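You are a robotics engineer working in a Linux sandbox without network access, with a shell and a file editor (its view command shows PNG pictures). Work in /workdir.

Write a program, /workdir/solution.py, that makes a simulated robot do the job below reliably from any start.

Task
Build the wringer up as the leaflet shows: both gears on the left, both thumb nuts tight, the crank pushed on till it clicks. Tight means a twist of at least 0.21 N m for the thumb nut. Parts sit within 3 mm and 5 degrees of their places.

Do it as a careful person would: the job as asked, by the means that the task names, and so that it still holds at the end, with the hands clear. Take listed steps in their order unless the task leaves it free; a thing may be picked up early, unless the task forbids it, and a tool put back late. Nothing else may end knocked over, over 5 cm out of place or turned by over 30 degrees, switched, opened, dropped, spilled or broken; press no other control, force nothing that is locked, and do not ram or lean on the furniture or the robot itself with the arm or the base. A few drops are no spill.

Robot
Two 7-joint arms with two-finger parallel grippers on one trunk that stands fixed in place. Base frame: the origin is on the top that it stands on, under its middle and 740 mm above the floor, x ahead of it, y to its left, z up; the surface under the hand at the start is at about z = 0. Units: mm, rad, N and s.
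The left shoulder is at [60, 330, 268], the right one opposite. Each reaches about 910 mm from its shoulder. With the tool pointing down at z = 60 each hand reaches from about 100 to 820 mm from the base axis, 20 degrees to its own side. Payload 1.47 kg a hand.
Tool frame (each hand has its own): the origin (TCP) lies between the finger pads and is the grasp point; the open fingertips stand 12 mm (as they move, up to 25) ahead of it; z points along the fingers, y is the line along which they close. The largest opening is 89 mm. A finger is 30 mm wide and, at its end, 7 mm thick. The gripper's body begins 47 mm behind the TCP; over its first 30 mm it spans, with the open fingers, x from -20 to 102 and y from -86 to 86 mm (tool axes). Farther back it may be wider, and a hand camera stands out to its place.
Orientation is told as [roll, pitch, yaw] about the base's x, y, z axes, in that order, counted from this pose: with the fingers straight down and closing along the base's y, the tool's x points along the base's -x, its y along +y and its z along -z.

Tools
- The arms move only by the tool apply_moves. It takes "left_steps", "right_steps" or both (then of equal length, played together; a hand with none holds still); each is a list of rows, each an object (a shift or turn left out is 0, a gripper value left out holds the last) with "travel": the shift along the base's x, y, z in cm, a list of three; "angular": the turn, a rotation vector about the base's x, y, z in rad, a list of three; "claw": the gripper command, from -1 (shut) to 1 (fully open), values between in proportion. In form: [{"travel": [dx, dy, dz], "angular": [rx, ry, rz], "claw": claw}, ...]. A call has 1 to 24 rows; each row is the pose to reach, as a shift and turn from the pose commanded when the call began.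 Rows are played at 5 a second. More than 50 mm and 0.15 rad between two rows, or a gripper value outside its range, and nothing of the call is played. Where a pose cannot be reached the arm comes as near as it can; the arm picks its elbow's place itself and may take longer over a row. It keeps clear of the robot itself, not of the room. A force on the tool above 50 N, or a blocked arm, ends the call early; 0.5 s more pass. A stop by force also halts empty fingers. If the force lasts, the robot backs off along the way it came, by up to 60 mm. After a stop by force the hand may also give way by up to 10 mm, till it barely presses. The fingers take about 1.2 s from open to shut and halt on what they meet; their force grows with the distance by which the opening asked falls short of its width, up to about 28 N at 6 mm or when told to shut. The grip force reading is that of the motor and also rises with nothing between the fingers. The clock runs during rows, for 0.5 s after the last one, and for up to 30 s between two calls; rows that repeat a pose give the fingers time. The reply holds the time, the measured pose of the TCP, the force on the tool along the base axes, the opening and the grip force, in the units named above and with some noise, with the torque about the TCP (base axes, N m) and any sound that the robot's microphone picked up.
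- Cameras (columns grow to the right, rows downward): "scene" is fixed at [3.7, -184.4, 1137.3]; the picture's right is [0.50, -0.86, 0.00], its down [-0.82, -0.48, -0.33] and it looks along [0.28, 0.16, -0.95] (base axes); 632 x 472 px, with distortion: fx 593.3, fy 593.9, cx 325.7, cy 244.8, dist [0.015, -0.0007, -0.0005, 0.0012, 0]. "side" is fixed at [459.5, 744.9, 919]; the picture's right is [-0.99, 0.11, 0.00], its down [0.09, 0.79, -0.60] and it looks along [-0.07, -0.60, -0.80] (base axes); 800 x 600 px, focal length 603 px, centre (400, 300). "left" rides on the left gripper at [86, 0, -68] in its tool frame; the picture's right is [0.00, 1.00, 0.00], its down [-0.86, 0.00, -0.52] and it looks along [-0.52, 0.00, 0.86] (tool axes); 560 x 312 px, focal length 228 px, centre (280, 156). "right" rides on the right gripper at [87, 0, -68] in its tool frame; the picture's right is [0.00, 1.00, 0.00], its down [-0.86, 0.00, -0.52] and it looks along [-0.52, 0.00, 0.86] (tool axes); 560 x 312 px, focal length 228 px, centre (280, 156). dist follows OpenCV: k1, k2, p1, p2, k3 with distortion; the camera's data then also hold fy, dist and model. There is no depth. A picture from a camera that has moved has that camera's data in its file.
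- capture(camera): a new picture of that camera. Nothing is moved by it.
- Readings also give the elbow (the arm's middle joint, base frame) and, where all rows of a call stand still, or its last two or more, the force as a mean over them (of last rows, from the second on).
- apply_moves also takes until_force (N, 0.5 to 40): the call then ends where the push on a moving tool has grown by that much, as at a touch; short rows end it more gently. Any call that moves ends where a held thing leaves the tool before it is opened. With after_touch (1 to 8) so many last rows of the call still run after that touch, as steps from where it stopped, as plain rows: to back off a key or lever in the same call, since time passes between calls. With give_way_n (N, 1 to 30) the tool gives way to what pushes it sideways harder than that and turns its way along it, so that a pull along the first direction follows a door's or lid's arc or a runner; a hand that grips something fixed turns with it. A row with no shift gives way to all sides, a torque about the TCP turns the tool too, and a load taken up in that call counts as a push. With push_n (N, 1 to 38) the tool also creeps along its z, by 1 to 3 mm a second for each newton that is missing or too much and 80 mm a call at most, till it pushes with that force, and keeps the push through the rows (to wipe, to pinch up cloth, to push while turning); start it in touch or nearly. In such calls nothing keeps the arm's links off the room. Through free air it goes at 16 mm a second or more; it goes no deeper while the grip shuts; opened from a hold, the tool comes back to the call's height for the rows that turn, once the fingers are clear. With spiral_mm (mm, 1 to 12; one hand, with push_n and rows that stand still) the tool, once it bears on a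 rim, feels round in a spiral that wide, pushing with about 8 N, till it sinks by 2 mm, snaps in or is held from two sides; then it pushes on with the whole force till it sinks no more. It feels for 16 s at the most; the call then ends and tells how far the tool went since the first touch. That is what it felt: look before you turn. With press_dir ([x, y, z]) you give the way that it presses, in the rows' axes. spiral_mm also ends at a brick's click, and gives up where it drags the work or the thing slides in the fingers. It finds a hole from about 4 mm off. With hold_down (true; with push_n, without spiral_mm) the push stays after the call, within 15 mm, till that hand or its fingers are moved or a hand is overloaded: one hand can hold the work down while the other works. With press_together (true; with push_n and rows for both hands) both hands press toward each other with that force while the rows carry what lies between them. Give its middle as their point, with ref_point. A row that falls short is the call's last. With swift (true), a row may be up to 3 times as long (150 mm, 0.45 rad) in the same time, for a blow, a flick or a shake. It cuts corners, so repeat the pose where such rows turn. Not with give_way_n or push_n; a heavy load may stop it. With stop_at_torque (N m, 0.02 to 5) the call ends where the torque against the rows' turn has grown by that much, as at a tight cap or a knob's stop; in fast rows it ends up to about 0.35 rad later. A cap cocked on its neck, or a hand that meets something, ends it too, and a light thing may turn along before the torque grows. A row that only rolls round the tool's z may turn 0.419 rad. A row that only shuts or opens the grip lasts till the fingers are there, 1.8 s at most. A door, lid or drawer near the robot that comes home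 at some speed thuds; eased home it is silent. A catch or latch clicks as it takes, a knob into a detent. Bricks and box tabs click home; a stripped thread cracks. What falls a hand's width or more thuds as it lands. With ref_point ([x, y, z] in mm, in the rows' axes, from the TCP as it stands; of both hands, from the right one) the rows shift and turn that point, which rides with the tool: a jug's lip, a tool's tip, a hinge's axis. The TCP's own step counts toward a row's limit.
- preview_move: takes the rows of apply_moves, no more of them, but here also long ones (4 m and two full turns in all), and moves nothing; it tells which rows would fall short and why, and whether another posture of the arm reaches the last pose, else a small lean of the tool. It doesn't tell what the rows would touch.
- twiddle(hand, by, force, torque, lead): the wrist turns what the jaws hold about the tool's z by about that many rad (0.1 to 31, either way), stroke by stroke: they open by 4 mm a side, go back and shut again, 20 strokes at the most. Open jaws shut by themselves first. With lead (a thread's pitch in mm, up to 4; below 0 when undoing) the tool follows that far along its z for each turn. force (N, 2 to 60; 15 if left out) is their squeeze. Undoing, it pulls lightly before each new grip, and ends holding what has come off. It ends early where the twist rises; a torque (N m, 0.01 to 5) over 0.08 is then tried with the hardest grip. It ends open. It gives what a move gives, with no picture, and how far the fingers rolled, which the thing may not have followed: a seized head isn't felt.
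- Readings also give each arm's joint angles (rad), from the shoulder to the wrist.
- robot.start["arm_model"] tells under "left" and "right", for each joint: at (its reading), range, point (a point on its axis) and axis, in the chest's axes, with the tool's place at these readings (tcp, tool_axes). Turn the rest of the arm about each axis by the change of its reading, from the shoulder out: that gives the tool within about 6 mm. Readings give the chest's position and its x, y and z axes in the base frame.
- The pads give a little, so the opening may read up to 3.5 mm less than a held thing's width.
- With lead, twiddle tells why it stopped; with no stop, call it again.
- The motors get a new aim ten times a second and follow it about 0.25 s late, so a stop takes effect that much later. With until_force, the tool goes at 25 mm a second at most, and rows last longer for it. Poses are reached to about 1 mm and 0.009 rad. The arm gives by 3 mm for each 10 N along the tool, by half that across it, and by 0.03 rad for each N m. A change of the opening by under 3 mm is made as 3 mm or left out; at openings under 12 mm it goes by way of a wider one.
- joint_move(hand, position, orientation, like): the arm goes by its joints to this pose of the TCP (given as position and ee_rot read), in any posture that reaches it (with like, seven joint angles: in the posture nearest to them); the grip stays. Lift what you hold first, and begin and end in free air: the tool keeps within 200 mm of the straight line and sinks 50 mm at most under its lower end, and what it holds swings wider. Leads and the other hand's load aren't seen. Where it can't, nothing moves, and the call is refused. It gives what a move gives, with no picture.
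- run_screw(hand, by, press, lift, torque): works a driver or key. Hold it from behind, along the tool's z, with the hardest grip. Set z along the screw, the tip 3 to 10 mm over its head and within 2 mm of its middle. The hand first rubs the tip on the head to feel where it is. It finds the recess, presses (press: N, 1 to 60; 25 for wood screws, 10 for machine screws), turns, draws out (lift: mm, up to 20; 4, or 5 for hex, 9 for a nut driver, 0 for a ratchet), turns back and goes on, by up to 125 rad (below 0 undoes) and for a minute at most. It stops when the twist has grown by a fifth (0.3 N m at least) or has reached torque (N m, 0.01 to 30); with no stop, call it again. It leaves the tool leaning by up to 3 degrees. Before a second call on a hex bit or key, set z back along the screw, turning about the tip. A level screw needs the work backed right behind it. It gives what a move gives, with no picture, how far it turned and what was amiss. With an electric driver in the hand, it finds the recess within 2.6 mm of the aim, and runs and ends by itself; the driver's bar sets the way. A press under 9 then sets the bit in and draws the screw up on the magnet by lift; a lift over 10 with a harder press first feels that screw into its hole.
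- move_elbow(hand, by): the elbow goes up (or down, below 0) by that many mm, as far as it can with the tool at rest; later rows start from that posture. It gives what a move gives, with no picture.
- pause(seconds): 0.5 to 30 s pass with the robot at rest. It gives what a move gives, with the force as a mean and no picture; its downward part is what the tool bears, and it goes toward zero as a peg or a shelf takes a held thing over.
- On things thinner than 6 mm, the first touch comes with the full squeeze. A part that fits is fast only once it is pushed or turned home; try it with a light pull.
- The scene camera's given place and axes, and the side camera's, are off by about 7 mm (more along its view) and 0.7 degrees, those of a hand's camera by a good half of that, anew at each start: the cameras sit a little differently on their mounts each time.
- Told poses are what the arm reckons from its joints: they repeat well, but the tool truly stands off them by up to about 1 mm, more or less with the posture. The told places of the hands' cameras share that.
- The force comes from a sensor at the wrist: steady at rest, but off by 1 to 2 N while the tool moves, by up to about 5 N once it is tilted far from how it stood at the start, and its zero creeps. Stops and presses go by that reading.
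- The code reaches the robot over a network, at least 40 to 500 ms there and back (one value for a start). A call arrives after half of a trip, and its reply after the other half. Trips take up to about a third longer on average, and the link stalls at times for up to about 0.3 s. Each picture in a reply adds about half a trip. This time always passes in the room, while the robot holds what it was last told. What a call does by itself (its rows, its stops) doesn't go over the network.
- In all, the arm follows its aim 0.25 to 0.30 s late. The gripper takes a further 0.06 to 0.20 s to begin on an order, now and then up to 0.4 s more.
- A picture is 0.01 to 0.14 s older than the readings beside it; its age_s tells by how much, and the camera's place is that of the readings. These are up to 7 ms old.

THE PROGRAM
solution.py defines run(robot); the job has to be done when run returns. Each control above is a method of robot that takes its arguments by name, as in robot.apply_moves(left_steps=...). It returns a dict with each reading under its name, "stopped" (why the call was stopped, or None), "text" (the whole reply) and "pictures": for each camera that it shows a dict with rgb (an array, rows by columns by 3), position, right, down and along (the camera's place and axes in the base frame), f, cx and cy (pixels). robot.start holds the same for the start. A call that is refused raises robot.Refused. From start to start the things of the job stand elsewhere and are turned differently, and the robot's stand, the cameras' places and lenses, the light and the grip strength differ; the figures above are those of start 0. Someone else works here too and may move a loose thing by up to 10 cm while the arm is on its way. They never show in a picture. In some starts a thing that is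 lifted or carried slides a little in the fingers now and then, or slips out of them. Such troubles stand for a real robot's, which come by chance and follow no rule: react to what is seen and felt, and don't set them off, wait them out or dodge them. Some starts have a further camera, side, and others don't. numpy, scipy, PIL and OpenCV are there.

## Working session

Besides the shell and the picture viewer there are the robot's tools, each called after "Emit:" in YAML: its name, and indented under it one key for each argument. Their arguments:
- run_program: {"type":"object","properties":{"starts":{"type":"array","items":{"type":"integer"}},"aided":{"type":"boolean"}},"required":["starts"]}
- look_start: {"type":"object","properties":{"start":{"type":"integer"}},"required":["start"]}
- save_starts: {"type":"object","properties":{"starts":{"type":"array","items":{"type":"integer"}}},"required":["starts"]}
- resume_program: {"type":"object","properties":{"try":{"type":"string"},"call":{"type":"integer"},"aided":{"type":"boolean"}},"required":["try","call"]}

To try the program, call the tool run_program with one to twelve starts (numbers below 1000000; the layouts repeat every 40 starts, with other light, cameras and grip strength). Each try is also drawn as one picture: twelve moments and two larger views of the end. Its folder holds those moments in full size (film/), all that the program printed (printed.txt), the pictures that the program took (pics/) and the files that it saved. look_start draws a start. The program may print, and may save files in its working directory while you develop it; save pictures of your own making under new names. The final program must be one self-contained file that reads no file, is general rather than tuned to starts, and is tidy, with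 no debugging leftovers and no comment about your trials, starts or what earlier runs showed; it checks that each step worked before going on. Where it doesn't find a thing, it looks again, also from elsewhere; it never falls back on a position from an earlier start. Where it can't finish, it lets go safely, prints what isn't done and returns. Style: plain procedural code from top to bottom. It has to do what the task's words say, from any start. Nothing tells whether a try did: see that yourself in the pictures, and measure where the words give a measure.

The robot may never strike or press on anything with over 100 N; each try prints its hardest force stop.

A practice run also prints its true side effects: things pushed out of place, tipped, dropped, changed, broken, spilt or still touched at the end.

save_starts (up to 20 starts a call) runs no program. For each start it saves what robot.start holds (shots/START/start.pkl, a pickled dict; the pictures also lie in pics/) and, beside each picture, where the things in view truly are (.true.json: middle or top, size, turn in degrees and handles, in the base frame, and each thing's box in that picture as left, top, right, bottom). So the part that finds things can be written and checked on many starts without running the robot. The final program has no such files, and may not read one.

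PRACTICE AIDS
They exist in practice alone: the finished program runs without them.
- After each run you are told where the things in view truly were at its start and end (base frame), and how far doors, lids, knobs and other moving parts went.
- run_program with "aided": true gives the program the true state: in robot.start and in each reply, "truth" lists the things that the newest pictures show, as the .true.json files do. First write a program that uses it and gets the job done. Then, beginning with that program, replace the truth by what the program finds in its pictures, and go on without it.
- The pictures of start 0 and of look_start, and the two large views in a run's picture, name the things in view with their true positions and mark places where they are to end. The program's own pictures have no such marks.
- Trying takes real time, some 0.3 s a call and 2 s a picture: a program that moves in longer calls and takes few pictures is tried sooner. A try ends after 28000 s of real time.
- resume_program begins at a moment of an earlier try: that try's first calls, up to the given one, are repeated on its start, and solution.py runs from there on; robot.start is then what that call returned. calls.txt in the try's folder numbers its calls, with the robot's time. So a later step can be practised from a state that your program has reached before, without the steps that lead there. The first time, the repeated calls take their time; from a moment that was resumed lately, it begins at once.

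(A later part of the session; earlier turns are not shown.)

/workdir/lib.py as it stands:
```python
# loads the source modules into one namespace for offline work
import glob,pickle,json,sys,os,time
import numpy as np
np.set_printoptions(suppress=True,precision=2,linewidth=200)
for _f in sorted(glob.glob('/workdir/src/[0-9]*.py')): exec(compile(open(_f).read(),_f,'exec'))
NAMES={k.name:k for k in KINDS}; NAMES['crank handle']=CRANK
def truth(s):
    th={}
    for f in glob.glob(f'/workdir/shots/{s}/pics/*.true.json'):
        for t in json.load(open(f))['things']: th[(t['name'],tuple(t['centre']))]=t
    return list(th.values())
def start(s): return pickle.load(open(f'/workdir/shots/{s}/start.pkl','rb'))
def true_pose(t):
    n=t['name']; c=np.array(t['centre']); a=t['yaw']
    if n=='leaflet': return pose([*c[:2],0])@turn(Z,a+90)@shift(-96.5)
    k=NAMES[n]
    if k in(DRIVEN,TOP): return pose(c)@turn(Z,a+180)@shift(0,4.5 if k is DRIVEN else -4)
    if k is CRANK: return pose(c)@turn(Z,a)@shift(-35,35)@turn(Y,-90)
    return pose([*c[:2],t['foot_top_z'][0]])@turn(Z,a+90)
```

```bash
cd /workdir; cat src/60_fit.py src/70_run.py; cat dev.py build.sh drop.py
```

```text
# ---------------------------------------------------------------- fitting parts to the wringer

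GRIP_LEEWAY = leeway((3, 0.5, 3), (0.7, 5, 0.7))
WATCHES = [*itertools.product((165, 220, 300, 420), (12, 30, 50)), (240, 72), (300, 72), (420, 72)]
END_PLAY = 2.5
PITCH = 1.25
SLIPS = [shift(), shift(z=5), shift(x=5), shift(x=-5), turn(Y, 9), turn(Y, -9)]
SEARCH = [(0, 0), (0, 0), (1.5, 0), (-1.5, 0), (0.7, 1.3), (-0.7, -1.3), (-0.7, 1.3), (0.7, -1.3), (3.2, 0), (-3.2, 0)]


def near_frame(without):
    return [part for part in world.parts if part.fitted and part is not without] + [world.leaflet]


def fit_to_frame(views, part, guess, spread, reaches, pivot=None):
    """Fits a part from a guess on, with the frame as the measure of where the cameras are."""
    guessed = Record(shape=part.shape, pose=guess, hand=part.hand)
    return fit(views, guessed, spread, reaches, pivot, [world.frame], near_frame(part), (0.7, 0.1), (0.3, 0.03))


def measure_grip(part, hands):
    """Measures how the part sits in the fingers, as seen against the frame.

    Between the pads it can only have slid and turned; of a stubby part, the pictures tell little about the turn.
    """
    views, tool, slid = snap(*hands), tool_of(part.hand), part.grip @ invert(part.taken)
    stubby = np.max(part.shape.high - part.shape.low) < 40
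    turned = turn(Y, np.degrees(np.arctan2(slid[0, 2], slid[2, 2])) * (0.5 if stubby else 1))
    loose = GRIP_LEEWAY * np.repeat([1, 0.2 if stubby else 1], 3)

    def attempt(slip, spread, reaches):
        guess = tool @ slip @ shift(slid[0, 3], 0, slid[2, 3]) @ turned @ part.taken
        return fit_to_frame(views, part, guess, spread, reaches, tool)

    best = attempt(shift(), loose * [0.3, 1, 0.3, 1, 0.3, 1], (3, 3, 2))
    for slip in SLIPS[:1 if best.support > 0.8 else 4 if stubby else 6]:
        slipped = attempt(slip, loose, (7, 4, 3, 2))
        if slipped.support > max(best.support + 0.05, 0.45):
            best = slipped
    part.pose, part.grip, part.support = best.pose, invert(tool) @ best.pose, best.support


def information(view, part, pivot):
    edges = visible_edges(view, part, [world.frame, *near_frame(part)])
    rows = twist_rows(edges, pivot)
    return rows.T * (edges.weight * edges.contour * np.where(edges.tint == STEEL, 0.3, 1)) @ rows


def post_watcher(part, plan):
    """Brings the other hand's camera to where it adds most to what the holding hand's camera sees."""
    hand = part.hand
    company = claimed(hand, np.vstack([plan.track, joints_of(hand)]), hand_balls(part.width + 20, part))
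    levers = np.array([np.hstack([np.eye(3), np.cross(corner, np.eye(3))])
                       for corner in carry(part.grip, corners(part.shape))])
    held = {stop: Record(shape=part.shape, pose=plan.path[stop] @ part.grip) for stop in (0, 2)}
    plans = aims(OTHER[hand], middle(held[2]), WATCHES, company)
    costs = 0.1 * np.array([effort(watch) for watch in plans])
    for stop, weight in ((0, 0.15), (2, 0.5)):
        tool, holding = plan.path[stop], (hand, plan.track[stop])
        known = np.diag(GRIP_LEEWAY ** -2) + 0.3 * information(outlook(hand, holding), held[stop], tool)
        for index, watch in enumerate(plans):
            view = outlook(watch.hand, holding, (watch.hand, watch.track[0]))
            doubt = np.linalg.inv(known + information(view, held[stop], tool))
            costs[index] += weight * np.log(np.einsum("nij,jk,nik->", levers, doubt, levers))
    return go_to_any([plans[index] for index in np.argsort(costs)]) + [hand]


def line_up(part, step, twin, hands, stop, within):
    """Measures and corrects till the part stands in line at a stop, within so many mm."""
    for _ in range(3):
        measure_grip(part, hands)
        if part.support < 0.25 and is_large(part.kind):
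            raise Setback(f"the {step.name} is not seen in the fingers")
        if not hand_fits([tool_at(step, twin, part.grip, 0)], hand_balls(part.width), obstacles(), -4):
            raise Setback(f"the {step.name} has slid too far in the fingers")
        target = tool_at(step, twin, part.grip, stop)
        glide(part.hand, target, 4, guard=8)
        if farthest(part.shape, target @ part.grip, part.pose) < within:
            return


def draw_back(part, step, twin, stop):
    """Takes a held part straight back to a stop."""
    way = world.frame.pose[:3, :3] @ step.way
    left = (tool_at(step, twin, part.grip, stop) - tool_of(part.hand))[:3, 3] @ way
    glide(part.hand, pose(way * left) @ world.commanded[part.hand], 8, guard=25)


def approach(part, step, twin, hands):
    """Takes a held part from clear of the frame to just before its entry."""
    for _ in range(3):
        line_up(part, step, twin, hands, step.stops[0], 8)
        if glide(part.hand, tool_at(step, twin, part.grip, step.stops[2]), 10, guard=8):
            return
        draw_back(part, step, twin, step.stops[0])
    raise Setback(f"the {step.name} touched before its entry")


def insert(part, step, twin, hands):
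    """Takes a held part from before its entry to its release, under a force guard."""
    hand, axes = part.hand, world.frame.pose[:3, :3]
    way = axes @ step.way
    for along, across in SEARCH:
        line_up(part, step, twin, hands, step.stops[2], 2.5)
        offset = tool_of(hand)[:3, :2] @ [along, across]
        offset = pose(offset - offset @ way * way)
        if along or across:
            glide(hand, offset @ tool_at(step, twin, part.grip, step.stops[2]), 4, guard=8)
        glide(hand, offset @ tool_at(step, twin, part.grip, -0.3 * step.push), 5, guard=step.push or 8)
        if (tool_of(hand) - tool_at(step, twin, part.grip, 0))[:3, 3] @ way < step.short:
            if step.aside:
                glide(hand, pose(axes @ X * step.aside) @ world.commanded[hand], 1)
            return
        draw_back(part, step, twin, step.stops[2])
    raise Setback(f"the {step.name} did not go in")


def clicked():
    return "snap" in world.sounds or "click" in world.sounds


def shove(hand, travel, guard):
    """Pushes against a thing, and then eases off where the hand stands."""
    target = pose(travel) @ world.commanded[hand]
    glide(hand, target, 1.5, guard=guard)
    if not world.reading["stopped"]:
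        world.commanded[hand] = target
        glide(hand, tool_of(hand))
    world.commanded[hand] = tool_of(hand)


def press_hub(part, way, guard):
    """Lets go of the crank, presses on its hub with the shut fingertips and takes hold of it again."""
    hand, width, held = part.hand, part.width, world.commanded[part.hand]
    let_go(part, sure=True)
    set_opening(hand, width + 12)
    glide(hand, pose(40 * way) @ held, 10, guard=10)
    set_opening(hand, 0)
    edge = min(carry(held, np.array([(15.5, 0, fingertip(0)), (-15.5, 0, fingertip(0))])), key=lambda end: end @ way)
    touching = pose(carry(part.pose, -23 * Y) - edge) @ held
    glide(hand, pose(8 * way) @ touching, 6, guard=10)
    shove(hand, -32 * way, guard)
    glide(hand, pose(40 * way) @ held, 10)
    set_opening(hand, width + 12)
    glide(hand, held, 6, guard=8)
    if not shut_on(part, hand, width):
        part.sure = False
        raise Setback("the crank came off again")


def push_on(part, step, hands):
    """Pushes the crank on till it clicks."""
    way = world.frame.pose[:3, :3] @ step.way
    shove(part.hand, -24 * way, 30)
    for guard in (38, None, None):
        if not clicked():
            measure_grip(part, hands)
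            press_hub(part, way, guard)
    if not clicked():
        raise Setback("the crank did not click")


def crank_offset(part, seat, hands):
    """How far the crank is seen to stand inward of its seat, and by how many degrees it has swung."""
    views, spread = snap(*hands), leeway((0.7, 3, 0.7), (0.5, 6, 0.5))
    results = [fit_to_frame(views, part, seat @ turn(Y, swing), spread, (7, 4, 3, 2), seat)
               for swing in range(-42, 43, 14)]
    travel, spin = difference(np.eye(4), invert(seat) @ max(results, key=lambda result: result.support).pose)
    return np.clip(travel[1], -END_PLAY, END_PLAY), np.degrees(spin[1])


def hang_crank(part, step, hand, hands):
    """Turns the crank to and fro, which sets the pressure blocks upright, till it hangs straight amid its play."""
    seat = world.frame.pose @ step.seat
    held, inward, swing = invert(seat) @ world.commanded[hand], END_PLAY, 0
    for _ in range(4):
        glide(hand, seat @ held, 6, guard=8)
        set_opening(hand, 0)
        held = shift(y=-inward) @ held
        for angle in (-26, -swing):
            glide(hand, seat @ turn(Y, angle) @ held, 1, guard=20)
        set_opening(hand, part.width + 12)
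        glide(hand, seat @ shift(y=-70) @ held, 10, guard=15)
        inward, swing = crank_offset(part, seat, hands)
        if abs(inward) < 1.3 and abs(swing) < 2:
            return


def centre_on_nut(hand, step, height):
    """Sets the open jaws squarely round a nut that stands so high over its seat."""
    if opening_of(hand) < 38:
        set_opening(hand, 42)
    tool = world.commanded[hand]
    upright = pose(tool[:3, 3], squared_up([tool[:3, 0] * [1, 1, 0], tool[:3, 1] * [1, 1, 0], -Z]))
    off = (world.frame.pose @ step.seat @ shift(z=height) @ NUT.grasps[0].pose - tool)[:3, 3]
    glide(hand, pose(off - np.clip(off, -0.6, 0.6)) @ upright, 4, guard=8)


def tighten(hand, step):
    """Runs a nut down its stud; tells whether it took the torque. One that binds early is backed off first."""
    turned, misses = 0, 0
    for torque in (0.3, 0.3, 0.3, 0.3, 0.3, 0.26, 0.26, 0.23):
        centre_on_nut(hand, step, max(9 - turned * PITCH / (2 * np.pi), 2))
        reply = act("twiddle", hand=hand, by=20.0, lead=PITCH, torque=torque)
        turned, stopped = turned + reply["fingers rolled"], reply["stopped"] or ""
        if "twist" in stopped and turned > 20:
            return True
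        if "twist" in stopped:
            act("twiddle", hand=hand, by=-3.0, lead=-PITCH)
        misses += "nothing" in stopped
        if misses > 1 or turned > 100:
            break
    return False


def inspect(part, step, hands):
    """Raises a setback if a part that was let go is seen off its seat, or is missed there and found elsewhere."""
    views, seat = snap(*hands), world.frame.pose @ step.seat
    for looks_left in (2, 1, 0):
        results = [fit_to_frame(views, part, pose(step.way * lift) @ seat, leeway(2, 3), (4, 3, 2))
                   for lift in (0, 5, 10)]
        best = max(results, key=lambda result: result.support + 0.08 * (result is results[0]))
        part.pose, part.support, part.seen = seat, best.support, best.pose
        if best.support > 0.4 and farthest(part.shape, best.pose, seat) < (9 if part.kind is CRANK else 4.5):
            return
        if looks_left:
            views += view_from(plan_look(middle(part), 240, 5, views))
    part.fitted, part.sure = False, best.support > 0.55
    if part.sure:
        part.pose = best.pose
    else:
        with contextlib.suppress(Setback):
            find_again(part)
    if part.sure and (best.support > 0.55 or np.linalg.norm(middle(part) - middle(Record(shape=part.shape, pose=seat))) > 4):
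        raise Setback(f"the {step.name} is not in its place")
    part.pose, part.fitted, part.sure = seat, True, True


def fetch(step):
    """Takes up a part for a step, so that it can be fitted; gives it and the plan for fitting it."""
    spares = unfitted(step.kind)
    offers = [(hand, hold, plans) for hand in HANDS for hold in step.kind.grasps
              if (plans := fittings(hand, hold, step))]
    for relays_left in (3, 2, 1, 0) if offers else ():
        for part in spares:
            if not part.sure:
                find_again(part)
        choices = [(*pair, part) for part in spares if (pair := plan_transfer(part, part.pose, offers))]
        best = min(choices, key=lambda choice: choice[0], default=None)
        if relays_left and not is_handy(best, offers):
            if any(relay(part, plan_relay(part, offers)) for part in spares):
                continue
            if best is None and any(relay(part, plan_rescue(part)) for part in spares):
                continue
        if best is None:
            break
        _, pick, plan, part = best
        pick_up(part, pick)
        return part, plan
    places = [middle(part) for part in spares if part.sure]
    for part in world.parts:
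        if part.sure and not part.fitted and any(np.linalg.norm(middle(part) - place) < 150 for place in places):
            part.sure = False
    raise Setback(f"no way was found to bring the {step.name} to its place")


def do_step(step):
    part, plan = fetch(step)
    hand, width = part.hand, part.width
    go_in(plan)
    hands = post_watcher(part, plan)
    approach(part, step, plan.twin, hands)
    world.sounds = ""
    insert(part, step, plan.twin, hands)
    if step.kind is CRANK:
        push_on(part, step, hands)
    let_go(part, sure=True)
    part.fitted = True
    if step.kind is CRANK:
        hang_crank(part, step, hand, hands)
    tight = step.kind is not NUT or tighten(hand, step)
    set_opening(hand, width + 8)
    come_out(hand)
    inspect(part, step, hands)
    if not tight:
        print(f"The {step.name} did not take its torque.")




# ---------------------------------------------------------------- the job

def free_hands():
    """Draws the hands back and puts what they hold where it was taken from."""
    for hand in HANDS * 2:
        with contextlib.suppress(Setback):
            come_out(hand)
            if world.load[hand]:
                put_down(world.load[hand], world.load[hand].home)


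def complete(step):
    patience = 16
    while patience > 0:
        try:
            return do_step(step)
        except Setback as trouble:
            print(f"{step.name}: {trouble}")
            patience -= 8 if isinstance(trouble, Loss) else 1
            free_hands()
            if any(world.load.values()):
                break
    raise Setback(f"the {step.name} could not be fitted")


def retire(hand):
    """Sets down what a hand still holds, below where it is, and parks the arm."""
    with contextlib.suppress(Setback):
        part = world.load[hand]
        if part:
            above = world.commanded[hand]
            glide(hand, shift(z=-above[2, 3]) @ above, 10, guard=4)
            let_go(part, sure=False)
            set_opening(hand, part.width + 10)
            glide(hand, above, 10, guard=15)
    with contextlib.suppress(Setback):
        park(hand)


def run(robot):
    wake_up(robot)
    steps = list(STEPS)
    try:
        map_table()
        while steps:
            complete(steps[0])
            steps.pop(0)
    except Setback as trouble:
        print(f"Giving up: {trouble}. Not done: {', '.join(step.name for step in steps)}.")
    for hand in HANDS:
        retire(hand)


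# ======== development only
import pickle, time, traceback, base64, zlib, io, sys
RESUME = None
_log = open('log.txt', 'w'); _shots = []; _n = [0]
np.set_printoptions(suppress=True, precision=1, linewidth=200)
def say(*a):
    _log.write(f"[{_n[0]} {world.reading['time']:.0f}] " + ' '.join(str(x) for x in a) + '\n'); _log.flush()
def rv(m): return np.r_[m[:3, 3], np.degrees(Rotation.from_matrix(m[:3, :3]).as_rotvec())]
class Spy:
    def __init__(s, r): s.r, s.start, s.Refused = r, r.start, r.Refused
    def __getattr__(s, name):
        def call(**k):
            try: r = getattr(s.r, name)(**k)
            except s.r.Refused as e:
                say('REFUSED', name, k.get('hand'), str(e)[:300])
                if name == 'joint_move':
                    h = k['hand']; g = pose(k['position'], Rotation.from_euler('xyz', k['orientation']).as_matrix() @ FINGERS_DOWN); tr, sp = difference(tool_of(h), g)
                    say('   from', joints_of(h).round(2).tolist(), 'to', np.round(k['like'], 2).tolist(), 'other', joints_of(OTHER[h]).round(2).tolist(), rv(g))
                    try: say('   preview', s.r.preview_move(**{h + '_steps': [{'travel': (tr / 10).tolist(), 'angular': sp.tolist()}]})['text'][:600].replace('\n', ' / ')); _n[0] += 1
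                    except s.r.Refused as e2: say('   preview refused', str(e2)[:200])
                raise
            _n[0] += 1
            if name == 'capture':
                h = k['camera']; _shots.append((_n[0], h, {**r['pictures'][h], 'rgb': cv2.imencode('.png', r['pictures'][h]['rgb'])[1]}, {a: b for a, b in world.reading.items() if a not in ('pictures', 'text')}, r.get('truth')))
            else:
                extra = [l for l in r['text'].split('\n') if not l.startswith(('time:', 'left_', 'right_', 'chest', 'left joints allow', 'right joints allow', 'head pan', 'hardest press', 'stops so far'))]
                if r['stopped'] or extra:
                    h = k.get('hand') or ('left' if 'left_steps' in k else 'right')
                    say('  ', name, h, r[h + '_position'], r[h + '_ft_force'], r[h + '_gripper_width'], '|', ' / '.join(extra)[:400] or r['stopped'])
            return r
        return call
class _P(pickle.Pickler):
    def persistent_id(s, o):
        for i, k in enumerate(KINDS + [FRAME]):
            if o is k: return ('k', i)
            if o is k.shape: return ('s', i)
class _U(pickle.Unpickler):
    def persistent_load(s, p): k = (KINDS + [FRAME])[p[1]]; return k if p[0] == 'k' else k.shape
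def _state():
    f = io.BytesIO(); _P(f).dump({k: v for k, v in vars(world).items() if k not in ('robot', 'reading')}); return zlib.compress(f.getvalue())
def _restore(b): vars(world).update(_U(io.BytesIO(zlib.decompress(b))).load())
_marks = []
def _err(p):
    c = [t for s in _shots[-2:] if s[0] >= _n[0] - 1 for t in s[4] or [] if t['name'].startswith(p.kind.name)]
    if not c: return ''
    m = middle(p); t = min(c, key=lambda t: np.linalg.norm(t['centre'] - m))
    return f"ERR {m - t['centre']} yaw {t['yaw']} tilt {t.get('tilt')}"
def _wrap(name, after, before=None):
    f = globals()[name]
    def g(*a, **k):
        t = time.process_time(); m = before(*a, **k) if before else None
        if name in ('measure_grip', 'inspect', 'pick_up', 'look_closely', 'find_again'): _marks.append((name, _n[0], _state()))
        r = f(*a, **k); x = after(r, m, *a, **k)
        if x is not None: say(name, x, f'cpu {time.process_time() - t:.1f}')
        return r
    globals()[name] = g
def _step_start(step):
    say('=====', step.name); open(f'ck_{STEPS.index(step):02d}_{_n[0]}.bin', 'wb').write(_state())
_wrap('do_step', lambda r, m, s: 'ok', _step_start)
_wrap('identify', lambda r, m, v, p, k, f: f'{len(v)} views at {p}: {r.kind.name} {r.support:.2f} {middle(r)} up {r.pose[2, :3]}')
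_wrap('calibrate', lambda r, m, v: f"{rv(world.frame.pose)} {rv(world.mounts['left'])} {rv(world.mounts['right'])}")
_wrap('pick_up', lambda r, m, p, plan: f'{p.kind.name} {plan.hand} sup {p.support:.2f} moved {(p.pose - m)[:3, 3]} width {p.width} cost {plan.cost:.1f} lean {np.degrees(np.arccos(-plan.path[0][2, 2])):.0f}', lambda p, plan: p.pose)
_wrap('put_down', lambda r, m, p, plan: f'{p.kind.name} at {plan.path[-1][:3, 3]}')
_wrap('measure_grip', lambda r, m, p, h: f'{len(h)} sup {p.support:.2f} change {rv(invert(m) @ p.grip)} at {rv(invert(world.frame.pose) @ p.pose)} {_err(p)}', lambda p, h: p.grip)
_wrap('post_watcher', lambda r, m, p, plan: f'{r} cam {(outlook(r[0]).camera[:3, 3] - middle(p)).round()}')
_wrap('inspect', lambda r, m, p, s, h: f'{rv(invert(p.pose) @ p.seen)} sup {p.support:.2f} {_err(p)}')
_wrap('insert', lambda r, m, p, s, *a: f'at {rv(invert(world.frame.pose) @ tool_of(p.hand) @ p.grip)} F {world.reading[p.hand + "_ft_force"]}')
_wrap('plan_relay', lambda r, m, *a: r is not None)
_wrap('plan_rescue', lambda r, m, *a: r is not None)
_wrap('route', lambda r, m, *a: 'none' if len(r) == 0 else None)
_wrap('examine', lambda r, m, v, p, *a: f'{p.support:.2f} {(p.pose - m)[:3, 3]}' if a and a[0] == (4, 3, 2) else None, lambda v, p, *a: p.pose)
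_wrap('find_again', lambda r, m, p: p.kind.name)
_print = print
def print(*a): say('PRINT', *a); _print(*a)
_run = run
def run(robot):
    global wake_up, map_table
    t = time.time(); world.reading = robot.start
    if RESUME:
        def wake_up(r):
            _restore(base64.b64decode(RESUME[2])); world.robot = r; _n[0] = RESUME[1]; del STEPS[:RESUME[0]]
            world.reading = r.pause(seconds=0.5); world.commanded = {h: tool_of(h) for h in HANDS}
            for p in world.parts: p.shape = p.kind.shape
            if not hasattr(world, 'trail'): world.trail = dict.fromkeys(HANDS, [])
            for a in world.arms.values(): a.limits[:, 4] = -WRIST_ROLL, WRIST_ROLL
            world.parking = {h: plan_parking(h) for h in HANDS}
        def map_table(): pass
    try: _run(Spy(robot))
    except BaseException: say(traceback.format_exc()); _print(traceback.format_exc()[-600:])
    say('END real', round(time.time() - t), 'cpu', round(time.process_time()))
    pickle.dump((_shots, _marks), open('shots.pkl', 'wb'))
_wrap('tighten', lambda r, m, h, s: r)
_wrap('centre_on_nut', lambda r, m, h, s, z: f'{z:.1f} moved {(tool_of(h) - m)[:3, 3]}', lambda h, s, z: tool_of(h))
def _tilts(tag):
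    snap(*HANDS)
    th = {(t['name'], tuple(t['centre'])): t for s in _shots[-2:] for t in s[4] or []}
    f = np.round(world.frame.pose[:3, 3], -1)
    say('TILTS', tag, [(n.split()[-2 if 'roller' in n or 'crank' in n else -1][:6], (np.array(c) - f).astype(int).tolist(), t.get('tilt')) for (n, c), t in sorted(th.items()) if n.startswith(('pressure', 'driven', 'top roller', 'crank'))])
_wrap('crank_offset', lambda r, m, *a: np.round(r, 1))
def _final():
    for k in range(2):
        target = carry(world.frame.pose, np.array([0, (110, -110)[k], 148.]))
        h = HANDS[k]; plans = [p for reach in (150, 190) for dip in (5, 15, 30) for roll in (0, 180) for hd in (0, 15, -15) if (p := aim(h, camera_pose(target, reach, (-90, 90)[k] + hd, dip, roll)))]
        view_from(plans); _tilts('end ' + h); park(h)
_retire = retire
def retire(hand):
    _retire(hand)
    if hand == 'right' and world.parts and all(p.fitted and p.sure for p in world.parts): _final()
#!/bin/bash
# usage: build.sh [extra files...]  -> solution.py
cd /workdir; cat src/[0-9]*.py "$@" > solution.py; python3 -m py_compile solution.py && wc -l solution.py


# ======== deliberate drops (development only)
_dropped, _nofit, _now = set(), [False], [None]
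_rng = np.random.default_rng(int(''.join(c for c in __import__('os').getcwd().split('start')[-1] if c.isdigit()) or 0))
_LATE = int(''.join(c for c in __import__('os').getcwd().split('start')[-1] if c.isdigit()) or 0) % 2 == 0
_post = post_watcher
def post_watcher(part, plan):
    if not _LATE or _now[0] in _dropped or _rng.random() > 0.55: return _post(part, plan)
    _dropped.add(_now[0]); hand = plan.hand; back = unit((part.home.path[-1][:3, 3] - tool_of(hand)[:3, 3]) * [1, 1, 0])
    top = pose(back * _rng.uniform(0, 90) + Z * _rng.uniform(5, 30)) @ world.commanded[hand]; glide(hand, top); pace = _rng.choice([0, 3, 8])
    claw = 2 * min(part.width + 14, 89) / 89 - 1; let_go(part, sure=False)
    act('apply_moves', **{hand + '_steps': [{'travel': (-back * pace * k / 10).tolist(), **({'claw': claw} if k > 1 else {})} for k in range(1, 7)]})
    act('pause', seconds=1); world.commanded[hand] = tool_of(hand); part.pose = world.commanded[hand] @ part.grip
    say('DROP', part.kind.name, f'late pace {pace} from', middle(part) - world.frame.pose[:3, 3])
    raise Setback('dropped on purpose')
_pick = pick_up
def pick_up(part, plan):
    _pick(part, plan)
    if _now[0] in _dropped or _LATE: return
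    _dropped.add(_now[0]); hand = plan.hand; rows = hand_balls(part.width + 14, part); things = obstacles() + world.unknown
    for attempt in range(30):
        tilt = _rng.choice([0, 0, 30, -30, 55, -55]) if not is_large(part.kind) else _rng.choice([0, 0, 0, 8, -8])
        here = world.commanded[hand]; top = shift(z=_rng.uniform(10, 70)) @ here @ turn(Y, tilt)
        way = turn(Z, _rng.uniform(-60, 60))[:3, :3] @ unit((middle(world.frame) - here[:3, 3]) * [1, 1, 0]); pace = _rng.choice([0, 10, 20, 35])
        path = [top] + [pose(way * pace * k) @ top for k in (2, 4, 6)]; j = joints_of(hand)[None]; ok = True
        for t in [blend(here, top, .5)] + path:
            j, good = solve(world.arms[hand], t, j, 10); ok = ok and good[0] and slack(hand, j, rows, things, 12, other_arm(hand))[0] > 0
        if ok: break
    else: top, pace, tilt = here, 0, 0
    glide(hand, top); claw = 2 * min(part.width + 14, 89) / 89 - 1; let_go(part, sure=False)
    r = act('apply_moves', **{hand + '_steps': [{'travel': (way * pace * k / 10).tolist(), **({'claw': claw} if k > 1 else {})} for k in range(1, 7)]})
    act('pause', seconds=1); world.commanded[hand] = tool_of(hand); part.pose = world.commanded[hand] @ part.grip
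    say('DROP', part.kind.name, f'tilt {tilt} pace {pace} from', middle(part))
    raise Setback('dropped on purpose')
_do = do_step
def do_step(step):
    _now[0] = step.name
    if not _nofit[0]: return _do(step)
    _step_start(step); part, plan = fetch(step); put_down(part, part.home); part.fitted = True
_complete = complete
def complete(step):
    global _fails
    _fails = 0
    try: _complete(step)
    except Setback as e:
        say('FAILED', step.name, e); _nofit[0] = True
        if any(world.load.values()) or _LATE: raise
        sp = [p for p in world.parts if p.kind is step.kind and not p.fitted]; p = min(sp, key=lambda p: p.sure); p.fitted = True; p.sure = False
_find = find_again
def find_again(part):
    global _fails
    if _fails > 0: raise Setback('not found again')
    try: _find(part)
    except Setback: _fails += 1; raise
_shove, _shoves = shove, [0]
def shove(hand, travel, guard):
    _shoves[0] += 1
    _shove(hand, travel, 6 if _shoves[0] == 1 else guard); say('shove', guard, world.reading[hand + '_ft_force'], tool_of(hand)[:3, 3])
_wrap('claim', lambda r, m, f: 'TRUTH ' + str([(t['centre'], t['yaw'], t.get('tilt')) for t in {tuple(t['centre']): t for s in _shots[-2:] for t in s[4] or []}.values() if t['name'].startswith(f.kind.name) and np.linalg.norm(t['centre'] - middle(f)) < 40]) if _now[0] else None)
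```

```bash
cd /workdir; cat src/45_map.py; cat rp.py lg.sh
```

```text
# ---------------------------------------------------------------- the map of the table

RAISED = range(12, 180, 13)


def new_part(kind, place=None):
    return Record(kind=kind, shape=kind.shape, pose=place, hand=None, sure=False, fitted=False, support=0)


def is_large(kind):
    return np.max(kind.shape.high - kind.shape.low) > 60


def heading_of(matrix):
    return np.degrees(np.arctan2(-matrix[0, 1], matrix[1, 1]))


def tall_things(without=None):
    return [thing for thing in obstacles(without) if carry(thing.pose, corners(thing.shape))[:, 2].max() > 27]


def map_cells(height):
    xs, ys = np.arange(0, 800, MAP_CELL), world.frame.pose[1, 3] + np.arange(-WORK_SPAN, WORK_SPAN, MAP_CELL)
    return np.stack(np.broadcast_arrays(xs[:, None], ys, float(height)), 2)


def overhead(views, height, level=0, tint=None):
    """The mean of the views as seen from straight above, sharp at a height over a level.

    It leaves out the known things, and all that is not seen against the table.
    """
    points, total, weights, count = map_cells(level + height), 0, 1e-9, 0
    for view in views:
        pixels, depth = project(view, points)
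        behind = (on_level(view, pixels.reshape(-1, 2), 0).reshape(points.shape) - points[0, 0]) / MAP_CELL
        weight = warp(open_ground(view, obstacles(), level, tint), pixels) * warp(world.table, behind[..., 1::-1])
        weight = (weight * (depth > 50) * (300 / np.maximum(depth, 100)) ** 2)[..., None]
        total = total + weight * warp(cv2.cvtColor(view.hsv, cv2.COLOR_HSV2RGB), pixels)
        weights, count = weights + weight, count + (weight[..., 0] > 0.01)
    return Record(known=count > bool(level), likeness={}, glare=0,
                  hsv=cv2.cvtColor(np.float32(total / weights), cv2.COLOR_RGB2HSV))


def map_top(views):
    """Notes which cells of the map lie on the table."""
    world.table = np.ones(map_cells(0).shape[:2], bool)
    plan, brush = overhead(views, 0), np.ones((5, 5), np.uint8)
    grey = cv2.erode(np.uint8(plan.known & (plan.hsv[..., 1] < 0.3)), brush)
    outline = max(cv2.findContours(grey, cv2.RETR_EXTERNAL, cv2.CHAIN_APPROX_SIMPLE)[0], key=cv2.contourArea)
    top = np.int32(cv2.boxPoints(cv2.minAreaRect(outline)).round())
    world.table = cv2.erode(cv2.fillConvexPoly(0 * grey, top, 1), brush) > 0


def patch_scores(views, kind, level):
    """For each cell of the map, how much it looks like the middle of a patch of a kind's colour and size."""
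    points = carry(rested(kind, kind.rests[0], 0 if level else kind.rack), hulls(kind.shape)[kind.shape.tint == kind.tint])
    extent, large = np.ptp(points, axis=(0, 1))[:2], is_large(kind)
    plan = overhead(views, points[..., 2].mean() if large else 10, level, kind.tint)
    bright = brightness(plan, kind.tint)
    if kind.tint in (WHITE, CREAM):
        bright = np.clip(bright - np.median(bright[plan.known]), -0.2, 1)
    bright, extent = np.float32(bright * plan.known), extent if large else np.minimum(extent, 20)
    scores = []
    for angle in range(0, 180, 6 if large else 180):
        core, whole = (cv2.fillConvexPoly(np.zeros((121, 121), np.float32), np.int32(
            cv2.boxPoints(((60, 60), extent / MAP_CELL + rim, angle)).round()), 1) for rim in (0, 9))
        scores.append(cv2.filter2D(bright, -1, core / core.sum() - 0.7 * (whole - core) / (whole - core).sum()))
    bearers = [world.frame] + world.racks + [part for part in world.parts if part.sure]
    borne = not level or room(map_cells(level), 0.45 * extent.max() + 18, bearers) < 0
    return np.max(scores, 0) * borne


def leads(views, kind, levels):
    """Places on these levels where a part of a kind may lie, the likeliest first."""
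    scores, cells, places = np.array([patch_scores(views, kind, level) for level in levels]), map_cells(0), []
    while len(places) < 12 and scores.max() > 0.08:
        index, *cell = np.unravel_index(scores.argmax(), scores.shape)
        places.append(cells[tuple(cell)] + levels[index] * Z)
        scores[:, np.linalg.norm(cells - cells[tuple(cell)], axis=2) < (40 if is_large(kind) else 26)] = 0
    return places


def showing(views, thing, most=4):
    """The nearest views in which a good part of the thing is in sight."""
    points = carry(thing.pose, balls(thing.shape)[:, :3])
    shares = [in_sight(view, points, tall_things(thing)).mean() for view in views]
    ranges = [apart(view.camera, thing.pose) / max(share, 0.01) for view, share in zip(views, shares)]
    return [views[index] for index in np.argsort(ranges)[:most] if shares[index] > 0.3]


def examine(views, part, reaches=(5, 3, 2), spread=None):
    """Fits a part to the views that show it; without a spread in its own axes, it keeps its height and tilt."""
    views, part.support = showing(views, part), 0
    if views:
        pivot = pose(middle(part), part.pose[:3, :3])
        if spread is None:
            pivot = pose(middle(part)) @ turn(Z, heading_of(part.pose))
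            spread = leeway((6, 6, 2), (0.7, 2, 4)) if part.kind is BOARD else leeway((6, 6, 0.4), (0.5, 0.5, 10))
        result = fit(views, part, spread, reaches, pivot, others=tall_things(part), view_spread=(0.6, 0.08))
        part.pose, part.support = result.pose, result.support
        part.pose = shift(z=max(-lowest(part), 0)) @ part.pose


def guesses(views, place, kinds):
    """Parts of these kinds, lying in any way near a place, fitted to the views; the best first."""
    sightings, level = [], place[2]
    for view, kind in itertools.product(views, kinds):
        free, slide = open_ground(view, obstacles(), level, kind.tint), 38 if is_large(kind) else 22
        centre = pose(kind.shape.centre[kind.shape.tint == kind.tint].mean(0))
        for down, height in itertools.product(kind.rests, {level or kind.rack, level}):
            angles = np.arange(0, max(kind.turns, 1) if down @ Z < -0.99 else 360, 10)
            score, found = detect(view, kind, free, place, rested(kind, down, height), angles, slide)
            sightings.append((score, new_part(kind, found)))
            if kind.turns == 360:
                about = pose((found @ centre)[:3, 3])
                sightings.append((score, new_part(kind, about @ HALF_TURNS[1] @ invert(about) @ found)))
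    parts = [part for _, part in sorted(sightings, key=lambda sighting: -sighting[0])[:6 * len(views)]]
    for part in parts:
        examine(views, part)
    return sorted(parts, key=lambda part: -part.support - 0.04 * part.pose[2, 2])


def from_things(part, things):
    """The gap between a part and the nearest of these things."""
    rows = balls(part.shape)
    return min((distance(thing.shape, carry(invert(thing.pose) @ part.pose, rows[:, :3])) - rows[:, 3]).min()
               for thing in things)


def propped(views, part, tries):
    """The part at any height and tilt, as where it leans on something, that suits the views best."""
    size = part.shape.high - part.shape.low
    spread = np.concatenate([np.full(3, 8), np.minimum(22 / np.sqrt(size @ size - size ** 2), 0.4)])
    if part.kind.twins is ROLLS:
        spread[4] = 1e-3
    for share in np.linspace(1, 0.3, tries):
        about = pose(middle(part), part.pose[:3, :3])
        stray = nudge(about, share * spread * world.dice.normal(size=6)) @ invert(about)
        trial = new_part(part.kind, stray @ part.pose)
        examine(views, trial, (8, 5, 3, 2), spread)
        if (trial.support > part.support and from_things(trial, tall_things()) > -3
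                and (from_things(trial, obstacles() + world.racks) < 4 or trial.support > part.support + 0.25)):
            part = trial
    return part


def identify(views, place, kinds, fallen):
    """The part that suits the views best near a place; a fallen one need not lie flat."""
    parts = guesses(views, place, kinds)
    if not fallen or len(views) < 2 or parts[0].support > 0.88:
        return parts[0]
    best = propped(views, max((propped(views, part, 10) for part in parts[:4]), key=lambda part: part.support), 30)
    return best if best.support > max(parts[0].support + 0.06, 0.72) else parts[0]


def unfitted(kind):
    return [part for part in world.parts if part.kind is kind and not part.fitted]


def missing(kinds):
    return [part for part in world.parts if part.kind in kinds and not part.sure]


def claim(found):
    """Enters a sighting in the map, with the rack that it lies on."""
    for part in missing([found.kind])[:1]:
        first_sight = part.pose is None
        part.pose, part.support, part.sure = found.pose, found.support, True
        if part.kind.turns == 180 and part.pose[1, 1] < 0:
            part.pose = part.pose @ HALF_TURNS[1]
        level = pose(part.pose[:3, 3]) @ turn(Z, heading_of(part.pose))
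        if first_sight and part.kind.rack and carry(part.pose, corners(part.shape))[:, 2].min() > 7:
            world.racks.append(Record(shape=CRADLE if part.kind in (DRIVEN, TOP) else RACK, pose=level))


def look_closely(place, kinds):
    """Looks at a place, from up to three sides, till it is clear what lies there; gives the views."""
    views, fallen = [], any(part.pose is not None for part in missing(kinds))
    for enough in (np.inf if fallen else 0.86, 0.74, 0.62):
        more = view_from(plan_look(place + 10 * Z, 280 if is_large(kinds[0]) else 200, 25, views))
        if not more:
            break
        views += more
        found = identify(views, place, kinds, fallen)
        if any(np.linalg.norm(middle(found) - middle(part)) < 14 for part in world.parts if part.sure):
            break
        if found.support > enough:
            claim(found)
        if not 0.25 + 0.1 * len(views) - 0.15 * fallen < found.support <= enough:
            break
    return views


def follow_leads(views, levels=(0,)):
    fresh = []
    for kinds in FAMILIES:
        if views and missing(kinds):
            for place in leads(views, kinds[0], levels)[:len(missing(kinds)) + 2]:
                if missing(kinds) and room(place[None] + 12 * Z, 0, [part for part in world.parts if part.sure]) > 4:
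                    fresh += look_closely(place, kinds)
    return fresh


def survey(centre, scatter):
    """Views of the whole table from high above."""
    views = []
    for hand in HANDS:
        side = np.sign(world.arms[hand].shoulder[1])
        for x, y in ((190, 560), (470, 500), (470, 170), (200, 130)):
            target = np.array([x, centre + side * y, 0]) + world.dice.uniform(-1, 1, 3) * [scatter, scatter, 0]
            views += view_from(sorted(aims(hand, target, ((450, 85), (520, 70))), key=effort))
        park(hand)
    return views


def calibrate(views):
    """Looks at the frame from very different sides, to learn how the cameras sit on the hands."""
    for hand in HANDS:
        plans = aims(hand, middle(world.frame), ((290, 55), (300, 85), (380, 45), (480, 35)))
        chosen = sorted(plans, key=effort)[:1]
        while len(chosen) < min(5, len(plans)):
            chosen.append(max(plans, key=lambda plan: min(
                np.linalg.norm(difference(plan.path[0], other.path[0])[1]) for other in chosen) - 0.5 * plan.cost))
        views += [view for plan in chosen for view in view_from([plan])]
        park(hand)
    result = fit(views, world.frame, leeway((5, 5, 0.6), (0.05, 0.05, 2)), (6, 4, 3, 2, 2), others=[world.leaflet],
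                 view_spread=(0.5, 0.08), mount_spread=((3, 3, 6), 0.4))
    world.frame.pose, world.mounts = result.pose, result.mounts
    for view in views:
        view.camera = view.told @ world.mounts[view.hand]


def map_table():
    """Finds the frame, the leaflet and the parts. What lies beyond them is kept clear of, unseen."""
    world.unknown = [Record(shape=solid([box(220, 1200, -1500, 1500, 0, 270, DARK)]), pose=np.eye(4))]
    for hand in HANDS:
        park(hand)
    views = []
    for scatter in (0, 80, 120):
        views += survey(0, scatter)
        frame = search_upright(views, FRAME, np.arange(150, 650, 10), np.arange(-600, 600, 10))
        x, y = frame.pose[:2, 3]
        leaflet = search_upright(views, LEAFLET, x + np.arange(100, 500, 10), y + np.arange(-300, 300, 10))
        if min(frame.support, leaflet.support) > 0.4:
            break
    else:
        raise Setback("the frame and its leaflet were not found")
    world.frame = Record(shape=FRAME.shape, pose=frame.pose)
    world.leaflet = Record(shape=LEAFLET_STAND, pose=leaflet.pose)
    world.unknown = [Record(shape=solid([box(220, 1200, side * WORK_SPAN, side * 2000, 0, 270, DARK)]), pose=shift(y=y))
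                     for side in BOTH]
    world.fixtures += [world.frame, world.leaflet]
    calibrate(views)
    map_top(views)
    world.unknown = [zone for zone, rim in zip(world.unknown, (-8, 8)) if world.table[:, rim].any()]
    world.parts = [new_part(kind) for kind in KINDS for _ in range(kind.count)]
    follow_leads(follow_leads(views))


def look_around(thing, sides):
    views = []
    for _ in range(sides):
        views += view_from(plan_look(middle(thing) * [1, 1, 0] + 30 * Z, 360, 110, views))
    return views


def find_again(part):
    """Looks for a part where it was last known to be, and then all over the table and on the frame."""
    for sides, scatter in ((1, 0), (3, 0), (3, 40), (4, 80), (4, 120))[0 if part.pose is not None else 2:]:
        views = survey(np.clip(world.frame.pose[1, 3], -200, 200), scatter) if scatter else []
        views += look_around(world.frame if scatter else part, sides)
        for levels in ((0,), RAISED)[:sides]:
            follow_leads(views, levels)
            if part.sure:
                return
    raise Loss(f"the {part.kind.name} was not found")
# offline replay of a dev run
from lib import *
import zlib,io,__main__
class _U(pickle.Unpickler):
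    def persistent_load(s, p): k = (KINDS + [FRAME])[p[1]]; return k if p[0] == 'k' else k.shape
def rv(m): return np.r_[m[:3, 3], np.degrees(Rotation.from_matrix(m[:3, :3]).as_rotvec())]
def restore(b): world.trail=dict.fromkeys(HANDS,[]); vars(world).update(_U(io.BytesIO(zlib.decompress(b))).load())
def load(run):
    shots,marks=pickle.load(open(f'/workdir/runs/{run}/shots.pkl','rb'))
    return shots,marks
def pic(sh): return {**sh[2],'rgb':cv2.imdecode(sh[2]['rgb'],1)}
def view_of(sh):
    world.reading=sh[3]; v=make_view(sh[1],pic(sh)); v.rgb=pic(sh)['rgb']; v.truth=sh[4]; v.n=sh[0]; return v
def at(shots,marks,name,n):
    "restore the last mark of that name at or before call n; give the first group of views after it"
    m=[m for m in marks if m[0]==name and m[1]<=n][-1]; restore(m[2])
    g=[s for s in shots if s[0]>m[1]]; vs=[g[0]]+[s for s in g[1:2] if s[0]==g[0][0]+1]
    return [view_of(s) for s in vs]
def overlay(v,things,k=3,others=(),box=None,dots=True):
    im=cv2.resize(v.rgb[...,::-1],None,fx=k,fy=k,interpolation=cv2.INTER_CUBIC); allp=[]
    for i,t in enumerate(things):
        e=visible_edges(v,t,[o for o in (*things,*others) if o is not t])
        if i==0: allp=e.pixels
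        if dots:
          for p,c in zip(e.pixels,e.contour):
            cv2.circle(im,tuple(np.round((p+.5)*k*4-2).astype(int)),4,[(255,0,255) if c else (255,255,0),(0,255,255)][min(i,1)],-1,shift=2)
    if box and len(allp):
        c=(allp.min(0)+allp.max(0))/2*k; x0=int(np.clip(c[0]-box[0]/2,0,im.shape[1]-box[0])); y0=int(np.clip(c[1]-box[1]/2,0,im.shape[0]-box[1])); im=im[y0:y0+box[1],x0:x0+box[0]]
    elif box: im=cv2.resize(im,box)
    return im
def mosaic(ims,cols,name='v/a.png',k=1):
    ims=[cv2.resize(i,None,fx=k,fy=k,interpolation=cv2.INTER_AREA if k<1 else cv2.INTER_CUBIC) if k!=1 else i for i in ims]
    while len(ims)%cols: ims.append(0*ims[0])
    cv2.imwrite(name,np.vstack([np.hstack(ims[i:i+cols]) for i in range(0,len(ims),cols)]))
def held(): return next(p for p in world.load.values() if p)
def tr(v,name): return [(t['centre'],t['yaw'],t.get('tilt')) for t in v.truth or [] if t['name']==name]
#!/bin/bash
# lg.sh run [from-pattern] [width]
sed -n "/${2:-=====}/,\$p" /workdir/runs/$1/log.txt | sed -e 's/ cpu [0-9.]*$//' -e 's/  */ /g' -e 's/\[ /[/g' -e 's/: the force on the tool changed by as much as was asked.*/ GUARD/' -e 's/stopped in row \([0-9]*\) ([a-z]* hand)/row \1/' -e 's/measure_grip/mg/' -e 's/apply_moves/am/' | grep -v 'do_step ok' | cut -c1-${3:-200}
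```

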